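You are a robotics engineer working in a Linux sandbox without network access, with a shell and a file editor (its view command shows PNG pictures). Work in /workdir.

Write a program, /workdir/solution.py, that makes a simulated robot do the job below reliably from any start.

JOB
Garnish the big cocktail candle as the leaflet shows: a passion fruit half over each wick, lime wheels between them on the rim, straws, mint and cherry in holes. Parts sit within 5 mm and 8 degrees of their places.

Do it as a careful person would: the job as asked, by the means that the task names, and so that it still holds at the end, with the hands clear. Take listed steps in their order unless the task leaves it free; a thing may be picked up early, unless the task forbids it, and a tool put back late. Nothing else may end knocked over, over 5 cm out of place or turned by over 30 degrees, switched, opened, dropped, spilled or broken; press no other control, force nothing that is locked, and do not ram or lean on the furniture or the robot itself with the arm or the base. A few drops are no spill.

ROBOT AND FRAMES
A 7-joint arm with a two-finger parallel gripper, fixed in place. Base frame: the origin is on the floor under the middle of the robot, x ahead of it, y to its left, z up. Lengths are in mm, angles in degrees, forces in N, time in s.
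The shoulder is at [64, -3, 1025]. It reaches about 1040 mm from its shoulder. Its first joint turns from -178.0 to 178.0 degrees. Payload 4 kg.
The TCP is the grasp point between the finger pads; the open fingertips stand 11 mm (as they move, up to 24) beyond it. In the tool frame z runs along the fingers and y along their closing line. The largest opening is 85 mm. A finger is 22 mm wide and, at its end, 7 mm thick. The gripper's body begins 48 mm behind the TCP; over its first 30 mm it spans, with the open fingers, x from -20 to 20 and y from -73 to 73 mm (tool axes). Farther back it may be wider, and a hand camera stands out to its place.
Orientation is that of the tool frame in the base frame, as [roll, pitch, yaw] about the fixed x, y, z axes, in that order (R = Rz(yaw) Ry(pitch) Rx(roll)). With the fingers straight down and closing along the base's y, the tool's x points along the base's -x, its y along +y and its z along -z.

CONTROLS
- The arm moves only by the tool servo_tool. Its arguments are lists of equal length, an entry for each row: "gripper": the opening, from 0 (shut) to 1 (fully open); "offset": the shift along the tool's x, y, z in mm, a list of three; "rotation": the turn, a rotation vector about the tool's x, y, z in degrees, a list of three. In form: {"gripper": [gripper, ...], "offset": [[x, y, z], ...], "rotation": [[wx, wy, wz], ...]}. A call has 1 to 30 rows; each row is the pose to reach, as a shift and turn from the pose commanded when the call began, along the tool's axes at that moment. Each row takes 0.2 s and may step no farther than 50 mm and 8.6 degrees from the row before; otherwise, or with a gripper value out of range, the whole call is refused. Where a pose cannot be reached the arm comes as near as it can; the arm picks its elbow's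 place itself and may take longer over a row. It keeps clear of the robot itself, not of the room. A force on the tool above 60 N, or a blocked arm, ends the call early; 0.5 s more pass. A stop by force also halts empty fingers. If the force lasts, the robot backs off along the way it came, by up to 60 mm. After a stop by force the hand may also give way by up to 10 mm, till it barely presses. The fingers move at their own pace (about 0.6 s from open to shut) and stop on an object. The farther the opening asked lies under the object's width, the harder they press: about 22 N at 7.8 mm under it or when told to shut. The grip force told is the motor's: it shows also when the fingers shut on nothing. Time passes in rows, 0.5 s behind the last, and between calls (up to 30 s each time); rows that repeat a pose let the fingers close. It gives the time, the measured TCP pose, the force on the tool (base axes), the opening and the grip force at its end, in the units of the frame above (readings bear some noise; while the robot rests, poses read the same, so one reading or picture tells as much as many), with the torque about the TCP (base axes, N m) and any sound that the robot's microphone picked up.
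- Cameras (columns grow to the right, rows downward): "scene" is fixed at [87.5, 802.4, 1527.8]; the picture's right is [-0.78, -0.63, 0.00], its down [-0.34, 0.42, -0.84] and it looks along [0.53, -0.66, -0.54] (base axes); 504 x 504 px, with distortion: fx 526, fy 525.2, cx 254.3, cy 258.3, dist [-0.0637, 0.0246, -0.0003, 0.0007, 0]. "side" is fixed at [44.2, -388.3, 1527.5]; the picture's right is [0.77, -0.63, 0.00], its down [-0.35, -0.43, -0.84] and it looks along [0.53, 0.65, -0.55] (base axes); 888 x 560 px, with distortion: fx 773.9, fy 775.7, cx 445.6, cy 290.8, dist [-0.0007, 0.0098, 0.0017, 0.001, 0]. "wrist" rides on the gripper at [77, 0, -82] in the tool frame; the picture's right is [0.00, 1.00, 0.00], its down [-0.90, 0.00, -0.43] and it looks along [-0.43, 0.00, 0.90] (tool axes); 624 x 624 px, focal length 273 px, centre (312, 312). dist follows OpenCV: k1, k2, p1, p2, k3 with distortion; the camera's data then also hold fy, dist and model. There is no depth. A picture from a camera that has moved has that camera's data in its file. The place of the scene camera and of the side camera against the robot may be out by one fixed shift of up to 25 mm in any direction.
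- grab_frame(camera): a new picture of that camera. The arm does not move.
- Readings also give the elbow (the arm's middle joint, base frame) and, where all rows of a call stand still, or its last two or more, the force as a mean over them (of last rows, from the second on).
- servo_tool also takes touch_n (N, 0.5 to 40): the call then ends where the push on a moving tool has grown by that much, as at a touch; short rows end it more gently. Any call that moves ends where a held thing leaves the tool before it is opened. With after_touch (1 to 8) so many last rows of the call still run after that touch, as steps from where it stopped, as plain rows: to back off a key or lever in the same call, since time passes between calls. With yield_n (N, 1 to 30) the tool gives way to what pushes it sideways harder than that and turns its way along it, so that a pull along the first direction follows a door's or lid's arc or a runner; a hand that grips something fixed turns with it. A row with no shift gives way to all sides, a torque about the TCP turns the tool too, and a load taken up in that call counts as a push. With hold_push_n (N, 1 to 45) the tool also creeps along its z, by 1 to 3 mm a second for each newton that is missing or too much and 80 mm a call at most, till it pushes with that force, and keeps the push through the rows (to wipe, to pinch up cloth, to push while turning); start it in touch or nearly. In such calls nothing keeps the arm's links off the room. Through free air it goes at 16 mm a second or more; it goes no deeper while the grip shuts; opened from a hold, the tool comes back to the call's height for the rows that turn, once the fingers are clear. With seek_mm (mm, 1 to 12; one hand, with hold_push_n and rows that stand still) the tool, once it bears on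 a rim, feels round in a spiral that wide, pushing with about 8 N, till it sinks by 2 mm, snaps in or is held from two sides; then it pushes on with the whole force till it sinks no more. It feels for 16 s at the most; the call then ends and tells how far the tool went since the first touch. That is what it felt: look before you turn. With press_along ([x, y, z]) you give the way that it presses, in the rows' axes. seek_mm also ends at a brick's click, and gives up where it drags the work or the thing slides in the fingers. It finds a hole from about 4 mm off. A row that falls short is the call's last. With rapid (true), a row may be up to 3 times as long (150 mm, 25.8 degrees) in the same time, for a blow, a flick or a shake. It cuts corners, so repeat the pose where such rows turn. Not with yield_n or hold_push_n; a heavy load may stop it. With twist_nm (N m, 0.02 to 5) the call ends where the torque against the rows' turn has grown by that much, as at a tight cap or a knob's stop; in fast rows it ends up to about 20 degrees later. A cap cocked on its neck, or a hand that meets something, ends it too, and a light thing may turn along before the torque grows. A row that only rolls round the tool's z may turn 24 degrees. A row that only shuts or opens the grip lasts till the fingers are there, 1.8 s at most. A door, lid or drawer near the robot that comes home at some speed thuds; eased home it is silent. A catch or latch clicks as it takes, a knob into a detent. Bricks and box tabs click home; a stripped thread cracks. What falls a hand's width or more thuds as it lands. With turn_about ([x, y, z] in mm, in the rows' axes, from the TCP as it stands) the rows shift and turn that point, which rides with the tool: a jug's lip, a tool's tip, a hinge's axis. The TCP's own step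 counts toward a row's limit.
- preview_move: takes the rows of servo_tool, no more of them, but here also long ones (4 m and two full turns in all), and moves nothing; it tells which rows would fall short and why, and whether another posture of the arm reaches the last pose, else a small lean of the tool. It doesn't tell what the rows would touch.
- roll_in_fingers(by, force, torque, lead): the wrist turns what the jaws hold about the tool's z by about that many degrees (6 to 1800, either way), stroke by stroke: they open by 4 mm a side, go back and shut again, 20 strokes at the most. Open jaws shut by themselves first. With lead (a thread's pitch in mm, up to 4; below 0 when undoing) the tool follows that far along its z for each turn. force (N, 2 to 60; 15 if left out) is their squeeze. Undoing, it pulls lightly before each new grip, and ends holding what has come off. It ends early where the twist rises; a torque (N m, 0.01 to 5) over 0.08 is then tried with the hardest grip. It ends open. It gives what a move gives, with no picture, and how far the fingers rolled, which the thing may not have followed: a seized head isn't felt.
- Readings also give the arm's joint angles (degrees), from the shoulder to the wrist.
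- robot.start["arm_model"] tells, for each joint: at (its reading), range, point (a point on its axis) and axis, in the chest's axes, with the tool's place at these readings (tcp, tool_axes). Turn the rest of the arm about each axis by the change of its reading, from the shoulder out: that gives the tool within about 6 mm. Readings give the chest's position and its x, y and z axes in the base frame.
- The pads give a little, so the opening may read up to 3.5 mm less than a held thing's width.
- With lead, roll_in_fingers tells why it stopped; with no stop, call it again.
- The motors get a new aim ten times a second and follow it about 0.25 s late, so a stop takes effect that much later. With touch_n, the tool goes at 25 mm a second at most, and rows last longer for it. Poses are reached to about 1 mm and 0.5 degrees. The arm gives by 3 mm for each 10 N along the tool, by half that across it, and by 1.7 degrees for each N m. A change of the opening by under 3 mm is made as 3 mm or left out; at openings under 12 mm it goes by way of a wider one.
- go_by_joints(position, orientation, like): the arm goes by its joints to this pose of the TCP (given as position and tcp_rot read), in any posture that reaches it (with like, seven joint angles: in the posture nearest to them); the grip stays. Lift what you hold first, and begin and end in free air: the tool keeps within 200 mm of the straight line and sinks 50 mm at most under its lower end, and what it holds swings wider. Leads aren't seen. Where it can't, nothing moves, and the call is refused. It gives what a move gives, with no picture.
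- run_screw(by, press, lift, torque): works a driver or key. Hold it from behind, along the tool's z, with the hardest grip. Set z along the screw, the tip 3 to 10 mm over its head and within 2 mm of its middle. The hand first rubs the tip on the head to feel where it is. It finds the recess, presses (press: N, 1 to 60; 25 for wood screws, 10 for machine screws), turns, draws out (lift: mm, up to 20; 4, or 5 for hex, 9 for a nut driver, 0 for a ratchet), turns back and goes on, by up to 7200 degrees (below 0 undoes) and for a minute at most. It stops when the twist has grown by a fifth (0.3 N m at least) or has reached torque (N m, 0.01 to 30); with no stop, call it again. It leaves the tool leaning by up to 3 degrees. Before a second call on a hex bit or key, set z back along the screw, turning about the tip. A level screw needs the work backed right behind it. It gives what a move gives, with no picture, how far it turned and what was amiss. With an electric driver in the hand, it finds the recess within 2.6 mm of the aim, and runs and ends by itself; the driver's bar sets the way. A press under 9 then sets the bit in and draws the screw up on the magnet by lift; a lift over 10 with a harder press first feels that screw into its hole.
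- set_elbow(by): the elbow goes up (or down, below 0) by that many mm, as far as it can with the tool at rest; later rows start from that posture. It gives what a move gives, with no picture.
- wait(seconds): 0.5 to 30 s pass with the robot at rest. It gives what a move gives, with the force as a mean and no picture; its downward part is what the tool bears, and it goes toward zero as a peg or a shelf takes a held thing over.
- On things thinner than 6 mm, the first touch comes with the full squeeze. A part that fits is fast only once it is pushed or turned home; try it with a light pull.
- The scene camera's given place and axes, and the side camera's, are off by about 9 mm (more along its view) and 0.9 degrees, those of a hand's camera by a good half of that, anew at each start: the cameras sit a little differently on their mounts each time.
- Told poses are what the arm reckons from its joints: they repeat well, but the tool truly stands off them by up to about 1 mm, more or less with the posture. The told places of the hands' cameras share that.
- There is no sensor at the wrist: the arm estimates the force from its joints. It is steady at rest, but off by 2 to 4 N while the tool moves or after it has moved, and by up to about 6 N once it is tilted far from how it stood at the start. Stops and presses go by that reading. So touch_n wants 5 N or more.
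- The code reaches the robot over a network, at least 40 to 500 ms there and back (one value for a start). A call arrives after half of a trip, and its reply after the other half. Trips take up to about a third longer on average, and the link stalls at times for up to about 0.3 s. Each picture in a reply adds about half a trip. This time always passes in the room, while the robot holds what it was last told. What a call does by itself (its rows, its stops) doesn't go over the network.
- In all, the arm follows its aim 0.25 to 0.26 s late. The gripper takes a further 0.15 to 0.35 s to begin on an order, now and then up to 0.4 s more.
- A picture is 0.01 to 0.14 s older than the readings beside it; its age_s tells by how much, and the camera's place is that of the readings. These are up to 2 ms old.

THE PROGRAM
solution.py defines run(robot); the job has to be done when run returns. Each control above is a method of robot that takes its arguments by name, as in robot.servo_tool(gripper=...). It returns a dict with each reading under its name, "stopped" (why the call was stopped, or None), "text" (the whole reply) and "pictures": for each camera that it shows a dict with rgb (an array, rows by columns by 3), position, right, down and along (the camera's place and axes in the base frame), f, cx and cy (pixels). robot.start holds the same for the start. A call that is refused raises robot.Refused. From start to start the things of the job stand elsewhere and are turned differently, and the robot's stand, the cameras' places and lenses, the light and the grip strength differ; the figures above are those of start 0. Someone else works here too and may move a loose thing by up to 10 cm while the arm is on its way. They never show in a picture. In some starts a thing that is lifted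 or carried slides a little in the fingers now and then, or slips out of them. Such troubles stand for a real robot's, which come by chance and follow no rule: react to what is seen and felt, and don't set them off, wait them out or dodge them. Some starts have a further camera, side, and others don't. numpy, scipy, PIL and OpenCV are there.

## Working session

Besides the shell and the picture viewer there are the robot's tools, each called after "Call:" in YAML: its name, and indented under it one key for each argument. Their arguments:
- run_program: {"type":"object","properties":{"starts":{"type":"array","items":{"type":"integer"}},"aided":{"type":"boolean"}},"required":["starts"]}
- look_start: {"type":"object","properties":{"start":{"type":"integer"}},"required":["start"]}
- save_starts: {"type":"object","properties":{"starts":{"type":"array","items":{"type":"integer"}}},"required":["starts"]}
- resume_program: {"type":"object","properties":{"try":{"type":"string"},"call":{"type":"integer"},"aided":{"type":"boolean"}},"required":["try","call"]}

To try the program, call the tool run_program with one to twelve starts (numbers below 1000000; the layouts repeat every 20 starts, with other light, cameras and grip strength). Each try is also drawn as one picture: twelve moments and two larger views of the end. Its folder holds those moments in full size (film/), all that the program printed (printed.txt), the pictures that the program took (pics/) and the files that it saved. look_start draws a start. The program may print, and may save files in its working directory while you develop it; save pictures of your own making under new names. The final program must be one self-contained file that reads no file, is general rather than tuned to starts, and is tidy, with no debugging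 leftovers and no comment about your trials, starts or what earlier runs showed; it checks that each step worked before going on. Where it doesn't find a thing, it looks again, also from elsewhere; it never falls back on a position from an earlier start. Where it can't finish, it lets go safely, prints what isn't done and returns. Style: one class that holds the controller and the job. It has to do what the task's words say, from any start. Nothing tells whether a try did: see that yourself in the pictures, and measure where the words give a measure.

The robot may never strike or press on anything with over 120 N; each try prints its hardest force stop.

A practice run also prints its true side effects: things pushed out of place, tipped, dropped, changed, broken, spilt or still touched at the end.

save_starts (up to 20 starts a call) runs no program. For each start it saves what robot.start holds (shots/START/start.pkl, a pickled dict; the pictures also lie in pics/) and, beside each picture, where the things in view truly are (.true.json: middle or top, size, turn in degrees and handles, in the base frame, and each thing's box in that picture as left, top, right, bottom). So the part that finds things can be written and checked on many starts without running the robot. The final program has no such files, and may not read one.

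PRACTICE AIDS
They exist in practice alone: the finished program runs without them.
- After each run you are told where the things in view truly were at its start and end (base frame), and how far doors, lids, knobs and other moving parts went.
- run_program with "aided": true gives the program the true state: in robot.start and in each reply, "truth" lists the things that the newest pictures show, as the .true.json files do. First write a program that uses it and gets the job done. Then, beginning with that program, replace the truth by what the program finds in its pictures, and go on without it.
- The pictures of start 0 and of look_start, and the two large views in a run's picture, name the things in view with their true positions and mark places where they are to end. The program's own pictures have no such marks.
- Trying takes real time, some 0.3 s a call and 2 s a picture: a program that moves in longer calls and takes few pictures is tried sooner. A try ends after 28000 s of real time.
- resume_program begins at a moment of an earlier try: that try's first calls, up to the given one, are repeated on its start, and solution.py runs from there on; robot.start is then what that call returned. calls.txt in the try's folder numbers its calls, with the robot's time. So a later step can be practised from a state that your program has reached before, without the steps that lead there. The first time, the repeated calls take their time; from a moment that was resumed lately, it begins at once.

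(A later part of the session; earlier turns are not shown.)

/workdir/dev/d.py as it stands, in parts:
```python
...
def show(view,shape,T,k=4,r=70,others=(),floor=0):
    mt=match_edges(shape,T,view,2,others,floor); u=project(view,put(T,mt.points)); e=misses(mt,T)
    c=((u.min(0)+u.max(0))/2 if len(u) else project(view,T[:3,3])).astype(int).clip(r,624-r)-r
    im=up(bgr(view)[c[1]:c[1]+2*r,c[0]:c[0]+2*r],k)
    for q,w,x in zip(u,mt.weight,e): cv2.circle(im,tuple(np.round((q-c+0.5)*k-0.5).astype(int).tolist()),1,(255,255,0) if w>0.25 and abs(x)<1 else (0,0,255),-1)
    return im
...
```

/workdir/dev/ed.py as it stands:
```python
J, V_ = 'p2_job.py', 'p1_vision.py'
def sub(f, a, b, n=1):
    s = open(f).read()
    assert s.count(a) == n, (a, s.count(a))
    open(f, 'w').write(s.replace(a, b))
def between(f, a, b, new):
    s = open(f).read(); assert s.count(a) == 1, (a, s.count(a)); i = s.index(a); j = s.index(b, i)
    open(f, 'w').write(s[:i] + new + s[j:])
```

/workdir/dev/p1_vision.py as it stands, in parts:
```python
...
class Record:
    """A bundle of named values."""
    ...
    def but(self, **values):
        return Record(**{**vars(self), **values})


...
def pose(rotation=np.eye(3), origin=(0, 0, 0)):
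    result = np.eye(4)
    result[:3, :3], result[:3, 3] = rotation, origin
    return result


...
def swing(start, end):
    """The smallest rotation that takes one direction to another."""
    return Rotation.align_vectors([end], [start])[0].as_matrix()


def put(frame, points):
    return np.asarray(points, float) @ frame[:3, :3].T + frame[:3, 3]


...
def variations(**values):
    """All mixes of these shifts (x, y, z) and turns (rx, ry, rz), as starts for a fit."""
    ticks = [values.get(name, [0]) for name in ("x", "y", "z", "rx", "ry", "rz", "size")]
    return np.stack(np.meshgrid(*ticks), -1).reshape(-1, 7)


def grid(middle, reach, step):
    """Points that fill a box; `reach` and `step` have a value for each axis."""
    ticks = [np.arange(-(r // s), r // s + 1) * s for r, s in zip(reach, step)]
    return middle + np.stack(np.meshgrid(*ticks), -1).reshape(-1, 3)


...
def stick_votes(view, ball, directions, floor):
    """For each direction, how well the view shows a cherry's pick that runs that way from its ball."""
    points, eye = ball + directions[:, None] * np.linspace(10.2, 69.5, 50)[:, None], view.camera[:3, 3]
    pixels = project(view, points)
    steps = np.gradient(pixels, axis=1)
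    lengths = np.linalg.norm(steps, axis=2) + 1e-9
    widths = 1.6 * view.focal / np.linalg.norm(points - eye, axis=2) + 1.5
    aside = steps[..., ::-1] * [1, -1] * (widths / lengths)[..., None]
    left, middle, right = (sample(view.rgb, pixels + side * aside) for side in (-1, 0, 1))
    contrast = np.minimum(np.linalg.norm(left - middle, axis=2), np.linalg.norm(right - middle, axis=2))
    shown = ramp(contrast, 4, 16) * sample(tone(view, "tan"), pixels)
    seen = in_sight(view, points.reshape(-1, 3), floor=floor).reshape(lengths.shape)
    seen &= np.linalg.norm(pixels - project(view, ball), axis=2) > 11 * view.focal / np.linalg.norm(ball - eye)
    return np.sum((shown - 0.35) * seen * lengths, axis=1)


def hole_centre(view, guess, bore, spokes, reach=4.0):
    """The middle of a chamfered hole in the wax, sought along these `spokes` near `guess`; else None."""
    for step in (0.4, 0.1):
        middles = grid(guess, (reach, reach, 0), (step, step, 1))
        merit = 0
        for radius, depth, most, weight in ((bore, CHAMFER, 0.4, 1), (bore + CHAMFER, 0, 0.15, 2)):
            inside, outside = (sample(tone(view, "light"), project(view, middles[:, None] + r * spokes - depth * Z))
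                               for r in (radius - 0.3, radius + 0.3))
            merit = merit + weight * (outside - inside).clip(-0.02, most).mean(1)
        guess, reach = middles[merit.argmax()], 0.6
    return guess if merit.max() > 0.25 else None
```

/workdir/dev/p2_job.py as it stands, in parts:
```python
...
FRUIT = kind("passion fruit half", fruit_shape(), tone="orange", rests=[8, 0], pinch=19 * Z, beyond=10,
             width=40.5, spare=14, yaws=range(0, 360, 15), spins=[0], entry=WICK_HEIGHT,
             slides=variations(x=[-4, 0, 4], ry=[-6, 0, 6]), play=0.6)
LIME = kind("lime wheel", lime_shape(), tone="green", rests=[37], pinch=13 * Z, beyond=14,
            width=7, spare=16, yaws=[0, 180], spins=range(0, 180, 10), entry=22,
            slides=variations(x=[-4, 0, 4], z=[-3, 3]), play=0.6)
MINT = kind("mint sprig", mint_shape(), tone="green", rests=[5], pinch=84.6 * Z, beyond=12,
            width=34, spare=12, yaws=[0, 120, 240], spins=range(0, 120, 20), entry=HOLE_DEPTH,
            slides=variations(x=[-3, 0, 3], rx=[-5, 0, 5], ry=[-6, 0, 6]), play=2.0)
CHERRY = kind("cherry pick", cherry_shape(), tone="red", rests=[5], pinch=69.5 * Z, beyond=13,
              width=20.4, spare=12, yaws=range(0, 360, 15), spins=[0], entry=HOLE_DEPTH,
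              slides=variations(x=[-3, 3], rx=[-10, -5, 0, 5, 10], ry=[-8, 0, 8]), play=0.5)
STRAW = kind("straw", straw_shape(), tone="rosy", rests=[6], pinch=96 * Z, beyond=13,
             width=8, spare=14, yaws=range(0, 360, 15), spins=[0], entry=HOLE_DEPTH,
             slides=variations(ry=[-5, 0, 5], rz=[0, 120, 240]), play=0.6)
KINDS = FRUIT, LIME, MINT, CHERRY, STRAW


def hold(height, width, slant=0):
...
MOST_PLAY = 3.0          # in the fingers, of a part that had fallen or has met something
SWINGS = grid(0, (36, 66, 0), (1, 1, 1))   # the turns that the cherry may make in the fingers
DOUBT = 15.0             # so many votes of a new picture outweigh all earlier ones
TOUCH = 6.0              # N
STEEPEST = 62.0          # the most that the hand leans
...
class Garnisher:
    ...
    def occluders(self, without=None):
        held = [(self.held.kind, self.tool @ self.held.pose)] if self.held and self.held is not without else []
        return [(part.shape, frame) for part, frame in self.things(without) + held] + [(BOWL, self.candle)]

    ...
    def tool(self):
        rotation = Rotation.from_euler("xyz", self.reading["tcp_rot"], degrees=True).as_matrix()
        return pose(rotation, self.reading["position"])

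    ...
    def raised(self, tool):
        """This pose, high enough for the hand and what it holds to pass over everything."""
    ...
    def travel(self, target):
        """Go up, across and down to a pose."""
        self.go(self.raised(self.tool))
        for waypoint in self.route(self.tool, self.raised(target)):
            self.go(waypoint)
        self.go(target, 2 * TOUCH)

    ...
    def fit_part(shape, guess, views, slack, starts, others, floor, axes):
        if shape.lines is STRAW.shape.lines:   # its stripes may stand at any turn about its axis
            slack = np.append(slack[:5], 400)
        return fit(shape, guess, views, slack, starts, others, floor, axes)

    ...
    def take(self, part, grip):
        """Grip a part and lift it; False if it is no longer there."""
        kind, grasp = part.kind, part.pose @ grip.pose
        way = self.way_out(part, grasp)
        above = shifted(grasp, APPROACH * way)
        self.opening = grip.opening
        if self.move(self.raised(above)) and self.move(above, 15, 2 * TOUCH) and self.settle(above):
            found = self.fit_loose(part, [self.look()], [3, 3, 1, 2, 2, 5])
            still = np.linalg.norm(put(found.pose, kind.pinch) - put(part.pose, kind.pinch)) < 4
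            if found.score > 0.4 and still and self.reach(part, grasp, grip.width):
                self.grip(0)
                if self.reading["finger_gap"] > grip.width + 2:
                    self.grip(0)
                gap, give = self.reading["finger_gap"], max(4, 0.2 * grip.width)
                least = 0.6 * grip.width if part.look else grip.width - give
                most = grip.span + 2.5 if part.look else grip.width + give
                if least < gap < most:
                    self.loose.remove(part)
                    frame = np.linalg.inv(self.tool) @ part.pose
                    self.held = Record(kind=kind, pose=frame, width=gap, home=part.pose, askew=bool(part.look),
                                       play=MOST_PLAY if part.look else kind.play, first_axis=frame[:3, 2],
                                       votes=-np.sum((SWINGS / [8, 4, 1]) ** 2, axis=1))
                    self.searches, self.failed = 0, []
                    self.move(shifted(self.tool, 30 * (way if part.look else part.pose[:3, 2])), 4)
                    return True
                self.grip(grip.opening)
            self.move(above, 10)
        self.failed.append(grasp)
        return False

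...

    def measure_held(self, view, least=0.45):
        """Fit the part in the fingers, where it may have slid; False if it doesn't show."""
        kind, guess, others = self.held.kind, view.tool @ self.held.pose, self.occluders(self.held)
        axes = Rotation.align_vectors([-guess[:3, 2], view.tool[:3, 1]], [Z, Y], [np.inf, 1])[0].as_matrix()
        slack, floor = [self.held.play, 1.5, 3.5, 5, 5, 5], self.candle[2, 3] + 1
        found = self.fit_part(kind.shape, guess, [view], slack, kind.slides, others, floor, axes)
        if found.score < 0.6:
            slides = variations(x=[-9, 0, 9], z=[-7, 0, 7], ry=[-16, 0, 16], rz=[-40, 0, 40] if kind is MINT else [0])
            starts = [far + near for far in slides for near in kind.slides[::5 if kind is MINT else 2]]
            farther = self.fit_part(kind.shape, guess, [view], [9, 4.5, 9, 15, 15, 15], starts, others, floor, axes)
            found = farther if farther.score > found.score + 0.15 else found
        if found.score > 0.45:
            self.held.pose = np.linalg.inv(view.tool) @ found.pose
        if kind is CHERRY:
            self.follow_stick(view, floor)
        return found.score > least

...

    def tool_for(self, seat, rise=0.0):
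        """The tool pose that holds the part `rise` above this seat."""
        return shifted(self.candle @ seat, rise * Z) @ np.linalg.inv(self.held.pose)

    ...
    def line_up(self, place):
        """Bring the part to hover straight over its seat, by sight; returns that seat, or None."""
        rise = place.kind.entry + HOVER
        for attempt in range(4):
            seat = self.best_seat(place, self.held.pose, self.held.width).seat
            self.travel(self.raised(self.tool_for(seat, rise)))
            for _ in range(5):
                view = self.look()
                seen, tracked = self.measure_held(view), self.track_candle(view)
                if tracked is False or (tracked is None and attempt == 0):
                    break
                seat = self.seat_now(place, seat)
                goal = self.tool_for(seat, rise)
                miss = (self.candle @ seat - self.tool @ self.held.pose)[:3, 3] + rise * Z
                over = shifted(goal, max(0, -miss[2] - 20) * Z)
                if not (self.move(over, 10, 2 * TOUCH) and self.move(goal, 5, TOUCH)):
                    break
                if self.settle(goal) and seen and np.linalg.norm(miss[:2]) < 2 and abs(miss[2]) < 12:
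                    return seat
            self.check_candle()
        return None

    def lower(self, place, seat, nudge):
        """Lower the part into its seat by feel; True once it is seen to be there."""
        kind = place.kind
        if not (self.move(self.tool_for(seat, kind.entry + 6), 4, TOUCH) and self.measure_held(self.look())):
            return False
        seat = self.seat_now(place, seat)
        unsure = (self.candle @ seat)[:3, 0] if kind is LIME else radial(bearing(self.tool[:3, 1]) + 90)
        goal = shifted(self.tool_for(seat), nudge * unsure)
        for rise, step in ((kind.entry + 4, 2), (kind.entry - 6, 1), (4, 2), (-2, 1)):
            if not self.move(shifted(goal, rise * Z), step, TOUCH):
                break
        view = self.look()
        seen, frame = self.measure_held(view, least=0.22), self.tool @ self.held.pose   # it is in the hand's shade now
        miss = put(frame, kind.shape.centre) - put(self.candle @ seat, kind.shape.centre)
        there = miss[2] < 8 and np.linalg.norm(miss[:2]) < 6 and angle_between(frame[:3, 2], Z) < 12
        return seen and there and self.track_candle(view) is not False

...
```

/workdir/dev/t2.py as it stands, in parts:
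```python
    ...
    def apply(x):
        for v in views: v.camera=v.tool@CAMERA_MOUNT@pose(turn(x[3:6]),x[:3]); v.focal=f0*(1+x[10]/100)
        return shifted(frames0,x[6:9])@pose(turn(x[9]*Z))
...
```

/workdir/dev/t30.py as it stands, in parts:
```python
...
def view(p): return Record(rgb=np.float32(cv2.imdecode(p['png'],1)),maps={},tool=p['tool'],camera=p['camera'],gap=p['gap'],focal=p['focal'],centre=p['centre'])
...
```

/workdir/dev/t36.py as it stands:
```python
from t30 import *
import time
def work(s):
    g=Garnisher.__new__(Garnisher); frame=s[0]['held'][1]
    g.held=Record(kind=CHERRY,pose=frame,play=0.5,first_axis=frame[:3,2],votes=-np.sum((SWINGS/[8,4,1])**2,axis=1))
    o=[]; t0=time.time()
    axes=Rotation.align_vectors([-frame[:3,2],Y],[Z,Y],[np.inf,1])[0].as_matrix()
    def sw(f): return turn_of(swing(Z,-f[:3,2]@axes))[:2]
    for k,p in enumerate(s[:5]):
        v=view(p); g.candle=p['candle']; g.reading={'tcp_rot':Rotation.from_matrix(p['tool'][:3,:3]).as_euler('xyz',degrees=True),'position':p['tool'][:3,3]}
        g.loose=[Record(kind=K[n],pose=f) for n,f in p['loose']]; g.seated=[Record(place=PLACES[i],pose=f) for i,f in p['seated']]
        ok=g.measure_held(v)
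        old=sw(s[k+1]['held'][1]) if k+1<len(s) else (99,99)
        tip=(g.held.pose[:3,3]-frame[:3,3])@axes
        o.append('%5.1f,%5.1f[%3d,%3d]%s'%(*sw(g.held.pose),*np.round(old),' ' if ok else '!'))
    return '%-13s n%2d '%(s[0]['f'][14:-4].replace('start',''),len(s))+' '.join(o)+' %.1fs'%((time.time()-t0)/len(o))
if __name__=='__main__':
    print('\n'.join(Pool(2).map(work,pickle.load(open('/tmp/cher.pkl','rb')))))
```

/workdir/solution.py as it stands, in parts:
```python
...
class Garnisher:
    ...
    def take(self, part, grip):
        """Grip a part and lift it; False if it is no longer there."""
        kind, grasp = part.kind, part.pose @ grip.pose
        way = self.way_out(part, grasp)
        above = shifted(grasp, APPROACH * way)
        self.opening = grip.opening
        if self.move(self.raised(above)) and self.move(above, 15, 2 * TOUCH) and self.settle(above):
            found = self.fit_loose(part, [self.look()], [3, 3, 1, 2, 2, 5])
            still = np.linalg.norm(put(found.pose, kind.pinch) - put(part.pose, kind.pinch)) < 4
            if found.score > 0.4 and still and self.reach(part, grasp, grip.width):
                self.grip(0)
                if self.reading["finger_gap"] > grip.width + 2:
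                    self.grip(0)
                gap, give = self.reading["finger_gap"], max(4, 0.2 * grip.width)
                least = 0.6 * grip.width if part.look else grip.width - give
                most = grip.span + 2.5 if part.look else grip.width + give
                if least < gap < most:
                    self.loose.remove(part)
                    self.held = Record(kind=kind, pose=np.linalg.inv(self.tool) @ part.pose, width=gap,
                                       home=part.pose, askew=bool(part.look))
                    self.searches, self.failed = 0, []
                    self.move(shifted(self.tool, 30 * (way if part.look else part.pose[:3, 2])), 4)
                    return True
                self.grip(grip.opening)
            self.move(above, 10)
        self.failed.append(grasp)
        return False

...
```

View /workdir/dev/a.png

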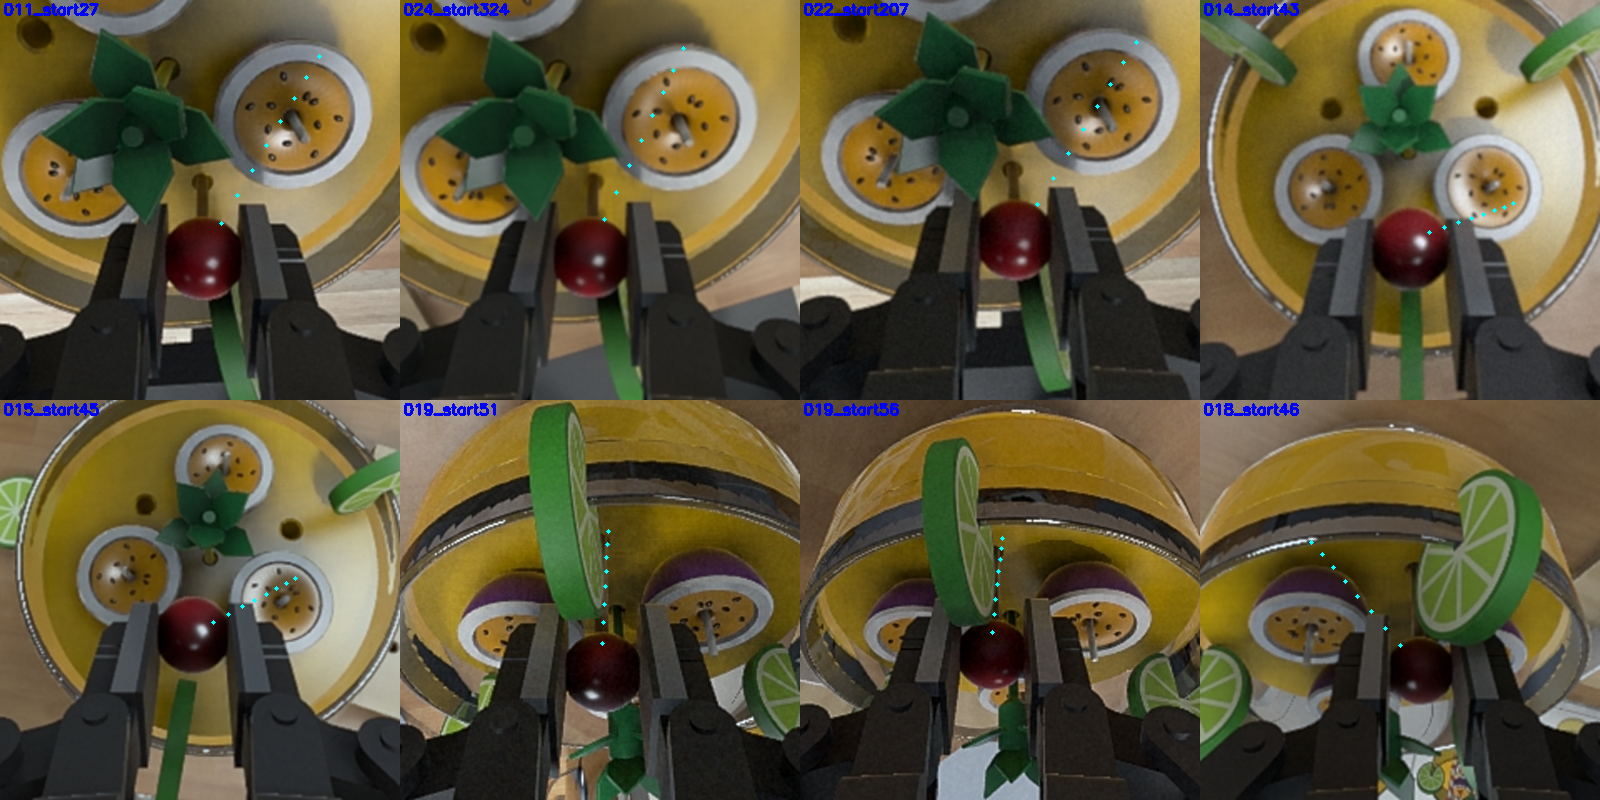

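```bash
cd /workdir/dev; python - <<'E'
from ed import *
sub(V_,"(shown - 0.35)","(shown - 0.5)")
sub(V_,'''def hole_centre(view''','''def swung(frame, view, floor, slack, shaded):
    """A cherry's pose, turned about its ball to where the view shows its pick, which the shade may hide."""
    ball, best = put(frame, 69.5 * Z), np.zeros(3)
    axes = Rotation.align_vectors([-frame[:3, 2], view.tool[:3, 1]], [Z, Y], [np.inf, 1])[0]
    for reach, step in (((36, 66, 0), 1.5), ((2, 2, 0), 0.25)):
        swings = grid(best, reach, [step] * 3)
        directions = (axes * Rotation.from_rotvec(swings, degrees=True)).apply(Z)
        votes = stick_votes(view, ball, directions, floor).clip(0 if shaded else -np.inf)
        votes -= np.minimum(np.sum((swings / slack) ** 2, axis=1), 15 if shaded else 10)
        best = swings[votes.argmax()]
    rotation = swing(-frame[:3, 2], np.exp(votes - votes.max()) @ directions)
    return pose(rotation, ball - rotation @ ball) @ frame


def hole_centre(view''')
between(J,"    def measure_held(self","    def tool_for(self",'''    def measure_held(self, view, shaded=False):
        """Fit the part in the fingers, where it may have slid; False if it doesn't show."""
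        held, kind, others = self.held, self.held.kind, self.occluders(self.held)
        guess, floor = view.tool @ held.pose, self.candle[2, 3] + 1
        shape = CHERRY.ball if kind is CHERRY else kind.shape
        axes = Rotation.align_vectors([-guess[:3, 2], view.tool[:3, 1]], [Z, Y], [np.inf, 1])[0].as_matrix()
        slack = [held.play, 1.5, 3.5] + [0.01 if kind is CHERRY else 5] * 3
        found = self.fit_part(shape, guess, [view], slack, kind.slides, others, floor, axes)
        if found.score < 0.6:
            slides = variations(x=[-9, 0, 9], z=[-7, 0, 7], ry=[-16, 0, 16], rz=[-40, 0, 40] if kind is MINT else [0])
            starts = [far + near for far in slides for near in kind.slides[::5 if kind is MINT else 2]]
            farther = self.fit_part(shape, guess, [view], [9, 4.5, 9, *np.multiply(3, slack[3:])], starts, others,
                                    floor, axes)
            found = farther if farther.score > found.score + 0.15 else found
        frame = found.pose if found.score > 0.45 else guess
        if kind is CHERRY:   # it swings easily; each look makes its direction surer
            frame, held.swing = swung(frame, view, floor, held.swing, shaded), max(held.swing / 2.5, 1)
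        held.pose = np.linalg.inv(view.tool) @ frame
        return found.score > (0.22 if shaded else 0.45)

''')
sub(J,'''                    frame = np.linalg.inv(self.tool) @ part.pose
                    self.held = Record(kind=kind, pose=frame, width=gap, home=part.pose, askew=bool(part.look),
                                       play=MOST_PLAY if part.look else kind.play, first_axis=frame[:3, 2],
                                       votes=-np.sum((SWINGS / [8, 4, 1]) ** 2, axis=1))
''','''                    self.held = Record(kind=kind, pose=np.linalg.inv(self.tool) @ part.pose, width=gap,
                                       home=part.pose, askew=bool(part.look),
                                       play=MOST_PLAY if part.look else kind.play)
''')
sub(J,'''SWINGS = grid(0, (36, 66, 0), (1, 1, 1))   # the turns that the cherry may make in the fingers
DOUBT = 15.0             # so many votes of a new picture outweigh all earlier ones
''','''MOST_SWING = 6.0         # that the cherry is likely to have made in the fingers on its way
''')
sub(J,'''            self.travel(self.raised(self.tool_for(seat, rise)))
''','''            self.travel(self.raised(self.tool_for(seat, rise)))
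            self.held.swing = MOST_SWING
''')
sub(J,"self.measure_held(view, least=0.22), self.tool @ self.held.pose   # it is in the hand's shade now","self.measure_held(view, shaded=True), self.tool @ self.held.pose")
sub(J,"slides=variations(x=[-3, 3], rx=[-10, -5, 0, 5, 10], ry=[-8, 0, 8]), play=0.5)","slides=variations(x=[-3, 0, 3]), play=0.5)")
sub(J,"KINDS = FRUIT, LIME, MINT, CHERRY, STRAW\n","KINDS = FRUIT, LIME, MINT, CHERRY, STRAW\nCHERRY.ball = CHERRY.shape.but(solids=CHERRY.shape.solids[1:])\n")
E
cat p1_vision.py p2_job.py > prog.py
python - <<'E'
from ed import *
sub('t36.py',"first_axis=frame[:3,2],votes=-np.sum((SWINGS/[8,4,1])**2,axis=1))","swing=6)")
sub('t36.py',"        ok=g.measure_held(v)\n","""        z=(p['tool']@p['held'][1])[2,3]-p['candle'][2,3]
        if k and z>10 and last<10: g.held.swing=6
        last=z; ok=g.measure_held(v,z<3)
""")
sub('t36.py',"' ' if ok else '!'))","(' ' if ok else '!')+('b' if z<3 else 'p' if z<10 else ' ')))")
E
python t36.py
```

```text
009_10/v061   n 9  -0.7,  0.3[ -1,  1]    -1.0,  0.4[ -1, -1]    -1.0,  0.4[  4, -2] b  -0.8, -0.7[ -1, -2]    -1.1, -1.5[ -1, -2]   0.6s
009_7/v054    n 3  -0.8,  0.2[ -1, -1]     0.1, -2.0[ -1, -1]    -0.2, -2.1[ 99, 99] b 0.7s
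009_8/v054    n 7  -1.6,  2.5[ -1,  0]    -2.0,  2.3[ -2, -1]    -2.1,  2.1[ -2, -1] b  -1.6,  2.4[ -1, -2]    -1.9,  2.4[ -1,  2]   0.6s
010_12/v083   n 5   1.2, -1.7[  2, -3]     1.5, -1.7[  1,  1]     1.7, -1.5[  1,  1]     1.9, -1.3[  2,  1] p   0.7, -1.4[ 99, 99] b 0.6s
010_13/v074   n 5  -0.5,  0.4[  0, -1]     0.2,  0.7[  0,  1]     0.2,  0.6[  0,  1]     0.2,  0.2[  0,  1] p   0.2,  0.0[ 99, 99] b 0.6s
010_14/v067   n 4  -0.7, -0.9[ -1, -2]    -0.4, -1.8[ -1, -1]    -0.3, -1.5[ -1, -2] p  -0.2, -1.5[ 99, 99] b 0.6s
010_15/v068   n 4   0.2,  0.0[  0, -1]     0.6, -0.4[  1,  0]     0.6, -0.8[  1, -1] p   0.5, -0.8[ 99, 99] b 0.6s
010_16/v068   n 4   2.5,  3.4[  2,  1]     2.1,  2.1[  2,  1]     2.2,  1.9[  2,  1] p   2.7,  1.6[ 99, 99] b 0.6s
010_17/v081   n 4  -0.1,  1.1[  0, -1]     0.1,  1.0[  0,  0]     0.3,  1.1[  0,  1] p   0.3,  0.9[ 99, 99] b 0.6s
010_5/v074    n 4  -0.8,  1.1[ -1, -1]    -0.7,  0.6[ -1,  0]    -0.4,  0.3[ -1,  0] p  -0.5,  0.0[ 99, 99] b 0.7s
010_9/v068    n 4   0.1,  1.8[  0,  0]     1.0,  2.4[  1,  1]     1.0,  2.2[  1,  1] p   1.0,  2.2[ 99, 99] b 0.6s
011_18/v070   n 8   0.4,  0.7[  1, -1]     0.0, -0.6[  1, -1]     0.4, -0.9[  0, -2] p   0.5, -1.3[  0, -2] b   0.3,  0.0[  1, -1]   0.6s
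011_19/v078   n16   0.7,  0.0[  2, -3]     1.7,  0.1[  2, -2]     1.6, -0.2[  2, -2] p   1.8, -0.6[  2, -1] b   0.4,  0.1[  2, -4]   0.8s
011_20/v083   n 4   3.6,  0.3[  4, -1]     4.6,  1.9[  4,  0]     4.6,  1.5[  4,  1] p   4.5,  1.2[ 99, 99] b 0.7s
011_21/v069   n 4  -0.2,  0.1[  0,  0]     0.6,  0.5[  0, -1]     0.5,  0.4[  0,  0] p   0.5,  0.4[ 99, 99] b 0.7s
011_22/v069   n 4   1.6,  0.8[  1,  0]     1.2,  0.3[  2,  0]     0.8,  0.0[  1, -1] p   1.3, -0.3[ 99, 99] b 0.6s
011_23/v070   n 9   0.6, -0.8[  0,  0]     0.7, -1.0[  0, -2]     0.8, -1.1[  0, -3] p   0.7, -1.2[  0, -5] b   0.5, -0.9[  1, -3]   0.6s
011_24/v070   n 4  -0.2, -0.3[  0, -2]    -0.6, -1.6[ -1, -2]    -0.8, -2.0[ -1, -3] p  -0.5, -1.9[ 99, 99] b 0.6s
011_26/v069   n 4 -12.6,  1.0[-12, -1]   -12.6, -0.2[-12, -1]   -12.9, -0.4[-12,  0] p -13.0, -0.8[ 99, 99] b 0.6s
011_27/v069   n 4   0.2,  1.0[  1, -1]    -0.2,  0.5[  0, -1]    -0.3,  0.2[  0, -2] p  -0.3,  0.2[ 99, 99] b 0.6s
011_28/v071   n 4   1.2, -0.1[  1, -1]     0.7, -0.5[  1, -1]     0.8, -0.5[  1, -1] p   1.0, -0.6[ 99, 99] b 0.6s
011_29/v069   n 5   1.6,  2.3[  1,  2]     1.2,  1.0[  2,  0]     1.2,  0.9[  2,  0]     1.3,  0.8[  2,  1] p   1.7,  0.5[ 99, 99] b 0.5s
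011_30/v077   n 4   0.3,  1.6[  0, -1]     0.2,  0.4[  0, -1]     0.5, -0.0[  0, -1] p   1.0, -0.3[ 99, 99] b 0.6s
014_40/v174   n 5   0.6, -7.9[  0, -1]     0.4, -7.8[  0, -7]     0.5, -7.8[  0, -8]     0.5, -7.9[  1, -8] p   0.5, -7.9[ 99, 99] b 0.5s
014_43/v155   n 4   0.0,  0.0[  0,  0]   -36.4, 13.0[  0,  0]   -36.8, 13.2[  0,  0] p -36.8, 13.2[ 99, 99] b 0.7s
015_41/v247   n 4   0.1,  2.2[  0,  0]     0.6,  1.9[  1,  0]     0.3,  1.8[  1,  2] p   1.2,  2.0[ 99, 99] b 1.0s
015_45/v210   n24   0.0, -0.0[  0,  0]     0.0, -0.0[  0, -1]     0.0, -0.0[  1, -1] p   0.0, -0.0[  1, -1] b   0.0, -0.0[  1, -1]   0.6s
015_52/v114   n29   0.3,  1.7[  1,  0]     0.7,  0.4[  0,  3]     0.6,  0.1[  0,  5]     0.5,  0.1[  0,  6]     0.3, -0.2[  0,  7] p 1.0s
018_44/v160   n 4   0.1,  3.5[  0,  3]     0.6,  3.2[  1,  3]     0.7,  3.0[  0,  4] p   0.7,  3.1[ 99, 99] b 1.0s
018_46/v160   n25   1.0,  3.8[  1,  1]     1.1,  2.8[  1,  1]     0.8,  3.0[  1,  3] p   0.8,  3.0[  1,  3] b   1.1,  3.0[  0,  3]   1.0s
018_46/v199   n24   1.6, -0.1[  1, -1]     2.5,  0.3[  2, -1]     2.9, -0.1[  3,  0] p   2.9, -0.1[  3,  0] b   2.6, -3.0[  2, -1]   1.0s
018_46/v237   n25   0.6,  2.8[  0,  2]     1.3,  2.4[  0,  3]!    1.4, -4.8[  0,  3] p   1.5, -4.9[  0,  3] b   0.3,  0.3[  1,  3]   1.0s
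018_46/v276   n31   1.3, -0.6[  1,  0]     2.1, -1.4[  1,  0]     2.2, -1.4[  1,  1] p   2.2, -1.4[  1,  1] b   1.8,  0.9[  1,  1]   1.0s
018_49/v422   n 4   1.0,  0.0[  1, -1]     1.4, -0.5[  1, -1]     1.2, -0.8[  1, -1] p   1.1, -0.9[ 99, 99] b 0.6s
019_50/v165   n 5   0.2,  1.3[  0,  0]     0.5, -0.3[  0, -1]     0.6, -0.7[  0,  1]     0.7, -1.0[  0,  1] p   0.5, -1.0[ 99, 99] b 0.5s
019_51/v129   n 4   1.0,  3.4[  1, -1]     1.3,  1.6[  2, -1]!    0.5,  1.6[  2, -2] p   0.5,  1.6[ 99, 99] b 1.0s
019_55/v164   n 4   0.6,  0.4[  0,  1]     1.0,  0.7[  0,  0]     0.8,  0.8[  0,  1] p   0.8,  0.7[ 99, 99] b 0.6s
019_56/v168   n 4   0.8,  2.9[  1,  2]     0.6,  1.1[  0,  3]     0.1,  0.9[  0,  4] p   0.1,  0.9[ 99, 99] b 0.6s
020_57/v069   n 5   1.1, -0.3[  1,  0]     0.8, -0.9[  1, -2]     0.8, -0.9[  1, -2]     0.7, -1.1[  1, -2] p   0.9, -1.2[ 99, 99] b 0.7s
020_58/v069   n 4   7.9,  1.7[  8,  1]     8.0,  1.5[  8,  1]     7.9,  1.2[  8,  1] p   8.4,  1.2[ 99, 99] b 0.6s
020_59/v069   n 4  -0.4, -1.3[ -1, -1]    -0.7, -1.5[ -1, -1]    -0.7, -1.8[ -1, -1] p  -0.7, -1.8[ 99, 99] b 0.7s
020_60/v073   n 4   0.6, -0.9[  0, -2]     0.2, -1.3[  0, -2]     0.5, -1.4[  0, -1] p   0.4, -1.2[ 99, 99] b 0.7s
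020_61/v070   n 4  -0.2,  0.1[  0, -1]    -0.2,  0.1[ -1, -1]    -0.5, -0.3[ -1, -1] p   0.2, -0.3[ 99, 99] b 0.6s
020_62/v069   n 4   0.7,  0.4[  1, -1]     1.1,  0.4[  1,  0]     1.2,  0.2[  1,  0] p   1.0,  0.0[ 99, 99] b 0.6s
020_63/v073   n 4   7.6, -0.3[  7, -2]     8.3, -1.6[  7, -2]     8.0, -1.9[  7, -2] p   7.6, -1.6[ 99, 99] b 0.6s
020_64/v069   n 4  -0.8, -0.2[ -1, -1]    -0.4, -1.6[ -1,  0]    -0.4, -1.9[ -1,  0] p  -0.4, -1.9[ 99, 99] b 0.6s
020_65/v070   n 8   0.1,  0.3[  0,  0]     0.1,  0.1[  0, -1]     0.0, -0.2[  0, -2] p   0.2, -0.6[  0, -3] b   0.4, -0.2[  1, -1]   0.6s
020_66/v076   n 4   0.8,  1.0[  1,  0]     0.7,  0.8[  0,  0]     0.7,  0.4[  0,  0] p   0.7,  0.1[ 99, 99] b 0.5s
020_67/v068   n 4  -0.7,  0.2[ -1, -1]    -0.0, -1.1[ -1, -1]    -0.1, -1.2[ -1, -1] p  -0.1, -1.2[ 99, 99] b 0.6s
020_68/v070   n 4  -0.1, -0.1[  0, -1]    -0.0, -1.0[  0, -1]    -0.2, -1.3[ -1, -1] p  -0.2, -1.5[ 99, 99] b 0.6s
022_207/v070  n 5  -0.1,  0.3[  0, -1]    -0.8,  0.8[  0,  1]    -0.8,  0.6[ -1,  0]    -0.8,  0.4[ -1,  0] p  -0.6,  0.2[ 99, 99] b 0.6s
022_215/v076  n 8   0.7,  0.1[  0,  0]    -0.2, -1.1[  1,  0]    -0.3, -1.3[  0, -2] p  -0.3, -1.6[  1, -3] b   0.6, -0.5[  1, -2]   0.6s
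024_215/v076  n24   1.0,  0.9[  1,  0]     0.9,  0.4[  1,  0]     0.4,  0.1[  1, -3] p   0.4, -0.2[  1, -3] b   1.1, -0.2[  1, -3]   0.6s
024_318/v069  n 4   0.4,  1.3[  0,  0]     1.0,  0.9[  0,  0]     1.0,  0.7[  0,  0] p   0.9,  0.4[ 99, 99] b 0.6s
024_324/v077  n 4   0.2,  0.3[  0, -1]     0.8, -1.1[  1, -1]     0.6, -1.3[  0, -1] p  -0.1, -1.5[ 99, 99] b 0.6s
024_69/v073   n 4  -0.1,  1.3[  0, -1]     0.1,  0.8[  0,  0]     0.1,  0.9[  0,  1] p   0.2,  1.0[ 99, 99] b 0.6s
024_70/v069   n 4   1.1,  0.1[  1, -1]     0.9, -0.4[  1, -1]     1.2, -0.7[  1,  0] p   1.1, -0.6[ 99, 99] b 0.6s
024_71/v068   n 4   2.3, -0.3[  2, -1]     1.7, -1.0[  2, -2]     1.8, -1.3[  2, -1] p   2.2, -1.4[ 99, 99] b 0.6s
024_72/v069   n 4  -1.0,  1.3[ -1,  0]    -0.6,  1.6[  0,  1]    -0.7,  1.3[ -1,  1] p  -0.8,  1.1[ 99, 99] b 0.6s
024_73/v077   n 7 -18.2,  2.1[ -7,-22]   -17.5,  2.6[ -7,-27]   -17.6,  2.5[ -6,-28]   -17.6,  2.8[ -6,-28]   -17.6,  2.9[ -6,-28]   0.6s
```

```bash
cd /workdir/dev; python - <<'E'
from ed import *
sub(V_,"(shown - 0.5)","(shown - 0.45)")
sub(V_,"15 if shaded else 10)","15)")
E
cat p1_vision.py p2_job.py > prog.py; python t36.py | grep -E "014_4|015_45|018_46|024_73|011_27|024_324|022_207|024_71|019_5"; head -30 ../runs/024_start73/log.txt | cut -c1-220; cat p3_debug.py
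```

```text
011_27/v069   n 4   0.1,  1.1[  1, -1]    -0.2,  0.3[  0, -1]    -0.3, -0.0[  0, -2] p  -0.2, -0.1[ 99, 99] b 0.6s
014_40/v174   n 5   0.6, -8.8[  0, -1]     0.5, -8.5[  0, -7]     0.6, -8.4[  0, -8]     0.6, -8.4[  1, -8] p   0.6, -8.4[ 99, 99] b 0.5s
014_43/v155   n 4   0.0,  0.0[  0,  0]     0.0,  0.0[  0,  0]     0.0, -0.0[  0,  0] p   0.0, -0.0[ 99, 99] b 0.8s
015_45/v210   n24   0.0, -0.0[  0,  0]     0.0, -0.0[  0, -1]     0.0, -0.0[  1, -1] p   0.0, -0.0[  1, -1] b   0.0, -0.0[  1, -1]   0.6s
018_46/v160   n25   1.0,  3.9[  1,  1]     1.1,  2.9[  1,  1]     0.8,  3.1[  1,  3] p   0.8,  3.1[  1,  3] b   1.1,  3.1[  0,  3]   1.0s
018_46/v199   n24   1.6,  0.0[  1, -1]     2.5,  0.3[  2, -1]     2.9,  0.0[  3,  0] p   2.9,  0.0[  3,  0] b   2.6, -2.9[  2, -1]   1.1s
018_46/v237   n25   0.6,  2.9[  0,  2]     1.3,  2.0[  0,  3]!    1.9,  1.7[  0,  3] p   2.1,  1.7[  0,  3] b   0.6,  3.7[  1,  3]   1.0s
018_46/v276   n31   1.3, -0.5[  1,  0]     2.1, -1.2[  1,  0]     2.2, -1.3[  1,  1] p   2.2, -1.3[  1,  1] b   1.8,  1.1[  1,  1]   1.0s
019_50/v165   n 5   0.2,  1.4[  0,  0]     0.5, -0.1[  0, -1]     0.6, -0.5[  0,  1]     0.7, -0.8[  0,  1] p   0.5, -0.9[ 99, 99] b 0.6s
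019_51/v129   n 4   1.0,  3.5[  1, -1]     1.3,  1.7[  2, -1]!    0.6,  1.7[  2, -2] p   0.5,  1.7[ 99, 99] b 1.0s
019_55/v164   n 4   0.6,  0.3[  0,  1]     1.0,  0.6[  0,  0]     0.7,  0.6[  0,  1] p   0.8,  0.6[ 99, 99] b 0.6s
019_56/v168   n 4   0.8,  2.9[  1,  2]     0.6,  1.2[  0,  3]     0.1,  1.1[  0,  4] p   0.1,  1.1[ 99, 99] b 0.5s
022_207/v070  n 5  -0.1,  0.4[  0, -1]    -0.7,  2.0[  0,  1]    -0.7,  1.7[ -1,  0]    -0.8,  1.4[ -1,  0] p  -0.5,  1.2[ 99, 99] b 0.6s
024_324/v077  n 4   0.2,  1.0[  0, -1]     0.8, -0.6[  1, -1]     0.5, -0.9[  0, -1] p  -0.2, -1.1[ 99, 99] b 0.6s
024_71/v068   n 4   2.3, -0.2[  2, -1]     1.7, -0.9[  2, -2]     1.8, -1.1[  2, -1] p   2.2, -1.2[ 99, 99] b 0.6s
024_73/v077   n 7 -18.2,  2.1[ -7,-22]   -17.5,  2.6[ -7,-27]   -17.6,  2.6[ -6,-28]   -17.6,  2.9[ -6,-28]   -17.6,  3.0[ -6,-28]   0.6s
   MOVED v3 big cocktail candle ([555.0, 14.0, 956.0], 180.0) [595.0, -64.0, 956.0] -179.0
cal v16 [ 4.6 -4.8  7.6] [0.2 0.3 0.6] [594.  -63.1 978.7] 91.5 [([595.0, -64.0, 956.0], -269.0)]
survey v20 3.9s pa 0.91 [525 299] | pa 0.88 [658 290] | pa 0.84 [592 295] | li 0.88 [528 208] | li 0.84 [644 200] | li 0.83 [585 204] | mi 0.72 [ 544 -171] | ch 0.54 [ 534 -254] | st 0.65 [ 617 -258] | st 0.54 [ 624 -179
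examine v22 c46 t=83 passion fruit half 0.82 err [-2.   0.4 -0.6] tilt 0.9/0 yaw 181 tilt 1
  shut 42.5 30.7 [-0.8 -2.2 -1.8]
  take True 0.80 42.5 [25.3, 37.9, -15.4, 68.5, 10.9, 75.3, -39.8] -1 75 -33
  held v24 0.84 err [-1.3  0.6 -0.9] tilt 1.0/1 moved [ 0.2 -0.5 -0.4] [ 0.6 -0.7 -0. ] z 55.7 yaw 142 lean 0 gap 42.5
  held v25 0.85 err [-1.8  0.1 -0.1] tilt 0.2/0 moved [ 0.1 -0.  -0.1] [0.3 0.1 0.4] z 39.9 yaw 142 lean 1 gap 42.5
  held v26 0.84 err [-1.1 -0.5 -0.3] tilt 0.9/0 moved [ 0.4  0.  -0.4] [-0.   1.  -0.7] z 0.1 yaw 142 lean 1 gap 42.5
  sits v27 True pa 0.84 2.3 1.1 err [-1.4  2.3  0.2] tilt 0.0/0
examine v29 c81 t=144 passion fruit half 0.84 err [-0.4  0.4  1.6] tilt 1.2/0 yaw 164 tilt 1
  shut 41.5 30.9 [-1.5 -2.1 -0.1]
  take True 0.83 41.5 [24.9, 56.9, -5.9, 29.1, 6.1, 94.5, -43.3] -1 95 -42
  held v31 0.86 err [ 0.3 -0.4 -0.4] tilt 1.0/1 moved [0.  0.2 0.7] [ 0.8 -0.7  1.4] z 54.2 yaw 267 lean 0 gap 41.5
  held v32 0.90 err [ 0.3  0.1 -0.9] tilt 0.3/0 moved [-0.  -0.   0.1] [-0.  -0.1  1.5] z 39.7 yaw 266 lean 1 gap 41.5
  held v33 0.84 err [ 0.9 -0.8 -0.9] tilt 1.0/0 moved [ 0.2 -0.1 -0.2] [-0.1  0.9  1. ] z 0.7 yaw 266 lean 1 gap 41.5
  sits v34 True pa 0.85 1.8 1.3 err [-0.8  0.6  0.2] tilt 0.0/0
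examine v36 c116 t=204 passion fruit half 0.82 err [-0.4 -0.3 -0.5] tilt 0.8/0 yaw 314 tilt 1
  shut 42.2 30.6 [-1.6 -0.7  2.3]
  take True 0.82 42.2 [15.1, 49.3, -36.9, 52.8, 28.0, 85.2, 90.3] -1 82 105
  held v38 0.84 err [-0.7  1.4 -0.6] tilt 0.7/1 moved [ 0.  -0.5 -0.9] [-0.4  0.5 -0.1] z 57.4 yaw 37 lean 0 gap 40.5
  track v38 True [0.1 0.7]
  held v39 0.85 err [-1.1  1.2 -0.2] tilt 0.3/0 moved [ 0.1  0.  -0.1] [-0.   0.  -0.2] z 40.0 yaw 37 lean 1 gap 40.5
  held v40 0.76 err [-0.6  1.3 -0.2] tilt 1.7/1 moved [-0.2 -0.   0.2] [ 0.7 -0.9  1. ] z -0.0 yaw 37 lean 1 gap 40.5
  sits v41 True pa 0.79 0.4 0.4 err [-0.8  0.9  0.2] tilt 0.0/0
examine v43 c152 t=271 lime wheel 0.93 err [-1.   1.1  0. ] tilt 0.2/0 yaw 86 tilt 8
  shut 6.8 30.1 [-2.5 -0.5  0.2]
  take True 0.95 6.8 [32.1, 32.9, 7.6, 71.3, 2.3, 80.1, -120.4] -6 80 -124
  held v45 0.83 err [-0.2  0.5 -0.3] tilt 0.1/0 moved [-0.4  0.3  2.3] [-0.3 -0.1  0.2] z 77.5 yaw 91 lean 8 gap 7.1
  track v45 True [-0.4 -0.8]


# ---- development wrapper
import pickle as _pk, time as _time, traceback as _tb
np.set_printoptions(precision=1, suppress=True, linewidth=200)
_log = open("log.txt", "w"); _print = print
def print(*a):
    _print(*a, file=_log, flush=True)
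    if str(a[0]).startswith(("Stopped", "A part", "Not done", "The candle", "Traceback", "time")): _print(*a)
_N = {"passion fruit half": ("pass", 10.5), "lime wheel": ("lime", 0), "mint sprig": ("mint", 48.5), "cherry pick": ("cher", 40), "straw": ("stri", 55)}
class _Spy:
    def __init__(s, r): s.r = r; s.start = r.start; s.Refused = r.Refused; s.truth = r.start.get("truth"); s.n = 0; s.seen = {}
    def __getattr__(s, k):
        f = getattr(s.r, k)
        def g(**kw):
            o = f(**kw); s.n += 1
            if k == "grab_frame": s.truth = o.get("truth")
            if o.get("stopped"): print("   stop[%d] t=%.0f" % (s.n, o["time"]), o["stopped"], np.array(o["position"]), np.array(o["wrist_force"]), o["finger_gap"])
            return o
        return g
def _err(self, kind, frame, axes=np.eye(3)):
    T = [t for t in (self.robot.truth or []) if t["name"].startswith(_N[kind.name][0])]
    mid = put(frame, _N[kind.name][1] * Z)
    if not T: return "at %s tilt %.1f" % (mid, angle_between(frame[:3, 2], Z))
    t = min(T, key=lambda t: np.linalg.norm(t["centre"] - mid))
    return "err %s tilt %.1f/%s" % ((mid - t["centre"]) @ axes, angle_between(frame[:3, 2], Z), t["tilt"])
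def yaw_of(r): return (bearing(r[:3, 1]) - 90) % 360
class _Dev(Garnisher):
    k = 0
    def look(self):
        v = super().look(); self.k += 1; v.k = self.k
        _pk.dump(dict(png=cv2.imencode(".png", v.rgb.clip(0, 255).astype(np.uint8))[1], tool=v.tool, camera=v.camera, gap=v.gap, focal=v.focal, centre=v.centre, truth=self.robot.truth, call=self.robot.n,
                      candle=self.candle, bench=self.bench, mount=self.mount, leaflet=self.leaflet, held=self.held and (self.held.kind.name, self.held.pose), seated=[([p is q.place for p in PLACES].index(True), q.pose) for q in self.seated], loose=[(p.kind.name, p.pose) for p in self.loose]), open("v%03d.pkl" % self.k, "wb"))
        for t in self.robot.truth or []:
            if "centre" in t and t["name"][:4] in ("big ", "pick", "frui", "garn"):
                old = self.robot.seen.get(t["name"])
                if old and (np.linalg.norm(np.subtract(old[0], t["centre"])) > 1.8 or abs(old[1] - t["yaw"]) > 1.5): print("   MOVED v%d" % self.k, t["name"], old, t["centre"], t["yaw"])
                self.robot.seen[t["name"]] = (t["centre"], t["yaw"])
        return v
    def calibrate(self):
        super().calibrate(); d = np.linalg.inv(CAMERA_MOUNT) @ self.mount
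        print("cal v%d" % self.k, d[:3, 3], turn_of(d[:3, :3]), self.candle[:3, 3], "%.1f" % bearing(self.candle[:3, 0]), [(t["centre"], t["yaw"] - 90) for t in self.robot.truth or [] if t["name"].startswith("big")])
    def survey(self, *a, **k):
        t = _time.process_time(); r = super().survey(*a, **k); print("survey v%d %.1fs" % (self.k, _time.process_time() - t), " | ".join("%s %.2f %s" % (p.kind.name[:2], p.score, p.pose[:2, 3].round().astype(int)) for p in self.loose), "leaflet", None if self.leaflet is None else self.leaflet[:2, 3], [np.array(t["centre"][:2]) - [96.5, 210] for t in self.robot.truth or [] if t["name"].startswith("garn")]); return r
    best_score = 0
    def fit_part(self, *a, **k):
        r = super().fit_part(*a, **k); self.best_score = max(self.best_score, r.score); return r
    def fit_seated(self, part, views):
        part.found = super().fit_seated(part, views); return part.found
    def fit_loose(self, *a, **k):
        r = super().fit_loose(*a, **k); self.fs = r.score; return r
    def spot(self, kind, near):
        t = _time.process_time(); p = super().spot(kind, near); print("spot v%d %.0fs" % (self.k, _time.process_time() - t), kind.name, p and ("%.2f" % p.score, _err(self, kind, p.pose), put(p.pose, p.look.centre))); return p
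    def plan(self, part, place):
        t = _time.process_time(); g = super().plan(part, place)
        if part.look or g.cost > 60: print("plan %.0fs cost %.0f" % (_time.process_time() - t, g.cost), g.place and ("direct" if g.place is place else "rest", g.width, "yaw %.0f lean %.0f" % (yaw_of((part.pose @ g.pose)[:3, :3]), angle_between((part.pose @ g.pose)[:3, 2], -Z)), g.pose[:3, 3]))
        return g
    def examine(self, part, grip):
        r = super().examine(part, grip); g = part.pose @ grip.pose; print("examine v%d c%d t=%.0f" % (self.k, self.robot.n, self.reading["time"]), part.kind.name, "%.2f" % self.fs, _err(self, part.kind, part.pose), "yaw %.0f tilt %.0f" % (yaw_of(g[:3, :3]), angle_between(g[:3, 2], -Z))); return r
    def move(self, target, *a, **k):
        r = super().move(target, *a, **k); e = np.linalg.norm((self.tool - target)[:3, 3])
        if r and e > 3: print("   SHORT c%d" % self.robot.n, "%.1f" % e, target[:3, 3], "strain %.0f twist %.0f" % (strain(target), posture(target).twist), self.reading["joint angles"])
        return r
    def grip(self, o):
        super().grip(o)
        if o == 0: print("  shut", self.reading["finger_gap"], self.reading["finger_force"], np.array(self.reading["wrist_force"]))
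    def take(self, part, grasp):
        r = super().take(part, grasp); a = posture(self.tool); print("  take", r, "%.2f" % self.fs, self.reading["finger_gap"], self.reading["joint angles"], "%.0f %.0f %.0f" % (a.swivel, a.bend, a.twist)); return r
    def measure_held(self, view, *a, **k):
        self.best_score = 0; old = self.held.pose; r = super().measure_held(view, *a, **k); c = self.held.kind.pinch
        print("  held v%d %.2f" % (view.k, self.best_score), _err(self, self.held.kind, view.tool @ self.held.pose, view.tool[:3, :3]), "moved", put(self.held.pose, c) - put(old, c), turn_of(self.held.pose[:3, :3] @ old[:3, :3].T), "z %.1f yaw %.0f lean %.0f gap %.1f" % ((view.tool @ self.held.pose)[2, 3] - self.candle[2, 3], yaw_of(view.tool[:3, :3]), angle_between(view.tool[:3, 2], -Z), view.gap)); return r
    def track_candle(self, view, *a, **k):
        old = self.candle; r = super().track_candle(view, *a, **k); d = (self.candle - old)[:2, 3]
        if not r or np.linalg.norm(d) > 0.7: print("  track v%d" % view.k, r, d)
        return r
    def sits(self, part, views):
        r = super().sits(part, views); print("  sits v%d" % views[-1].k, r, part.place.kind.name[:2], "%.2f %.1f %.1f" % (part.found.score, part.found.shift, part.found.tilt), _err(self, part.place.kind, self.candle @ part.pose)); return r
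def run(robot):
    spy = _Spy(robot); d = _Dev(spy)
    try: d.run()
    except Exception: print(_tb.format_exc())
    print("time", d.reading["time"], "calls", spy.n, "pictures", d.k)
```

```bash
cd /workdir/dev; grep -h "^survey v2[0-9]" ../runs/02[04]*/log.txt ../runs/01[01]*/log.txt | sed 's/.*leaflet/leaflet/' | head -50; grep -h "^cal" ../runs/024_start73/log.txt; grep -l "leaflet None" ../runs/*/log.txt; grep -h "MOVED" ../runs/*/log.txt | grep -v "fruit\|pick" | cut -c1-140 | head -40
```

```text
leaflet [583.1  -4.2] [array([563.5,   5. ])]
leaflet [567.4 -34.4] [array([563.5, -45. ])]
leaflet None [array([713.5,   5. ])]
leaflet [730.3   0.2] [array([725.5,   5. ])]
leaflet [730.3   0.2] [array([725.5,   5. ])]
leaflet [615.3 100.1] [array([613.5, 105. ])]
leaflet [717.2 -50.4] [array([713.5, -45. ])]
cal v16 [ 4.6 -4.8  7.6] [0.2 0.3 0.6] [594.  -63.1 978.7] 91.5 [([595.0, -64.0, 956.0], -269.0)]
../runs/024_start318/log.txt
../runs/024_start73/log.txt
   MOVED v3 big cocktail candle ([511.0, 178.0, 956.0], -96.0) [494.0, 105.0, 956.0] -96.0
   MOVED v86 big cocktail candle ([623.0, -46.0, 956.0], -91.0) [623.0, -41.0, 956.0] -89.0
   MOVED v100 big cocktail candle ([623.0, -41.0, 956.0], -89.0) [624.0, -39.0, 956.0] -89.0
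   MOVED v132 big cocktail candle ([624.0, -39.0, 956.0], -89.0) [613.0, -15.0, 956.0] -92.0
   MOVED v5 big cocktail candle ([646.0, 28.0, 956.0], -91.0) [618.0, -25.0, 956.0] -92.0
   MOVED v6 big cocktail candle ([618.0, -25.0, 956.0], -92.0) [613.0, -35.0, 956.0] -92.0
   MOVED v219 big cocktail candle ([437.0, 8.0, 956.0], -83.0) [435.0, 8.0, 956.0] -83.0
   MOVED v286 big cocktail candle ([523.0, 104.0, 956.0], -113.0) [524.0, 106.0, 956.0] -113.0
   MOVED v331 big cocktail candle ([524.0, 106.0, 956.0], -113.0) [522.0, 104.0, 956.0] -113.0
   MOVED v346 big cocktail candle ([522.0, 105.0, 956.0], -114.0) [520.0, 104.0, 956.0] -113.0
   MOVED v84 big cocktail candle ([568.0, 77.0, 956.0], -93.0) [570.0, 78.0, 956.0] -93.0
   MOVED v4 big cocktail candle ([411.0, -52.0, 956.0], -98.0) [482.0, -43.0, 956.0] -97.0
   MOVED v3 big cocktail candle ([555.0, 14.0, 956.0], 180.0) [595.0, -64.0, 956.0] -179.0
```

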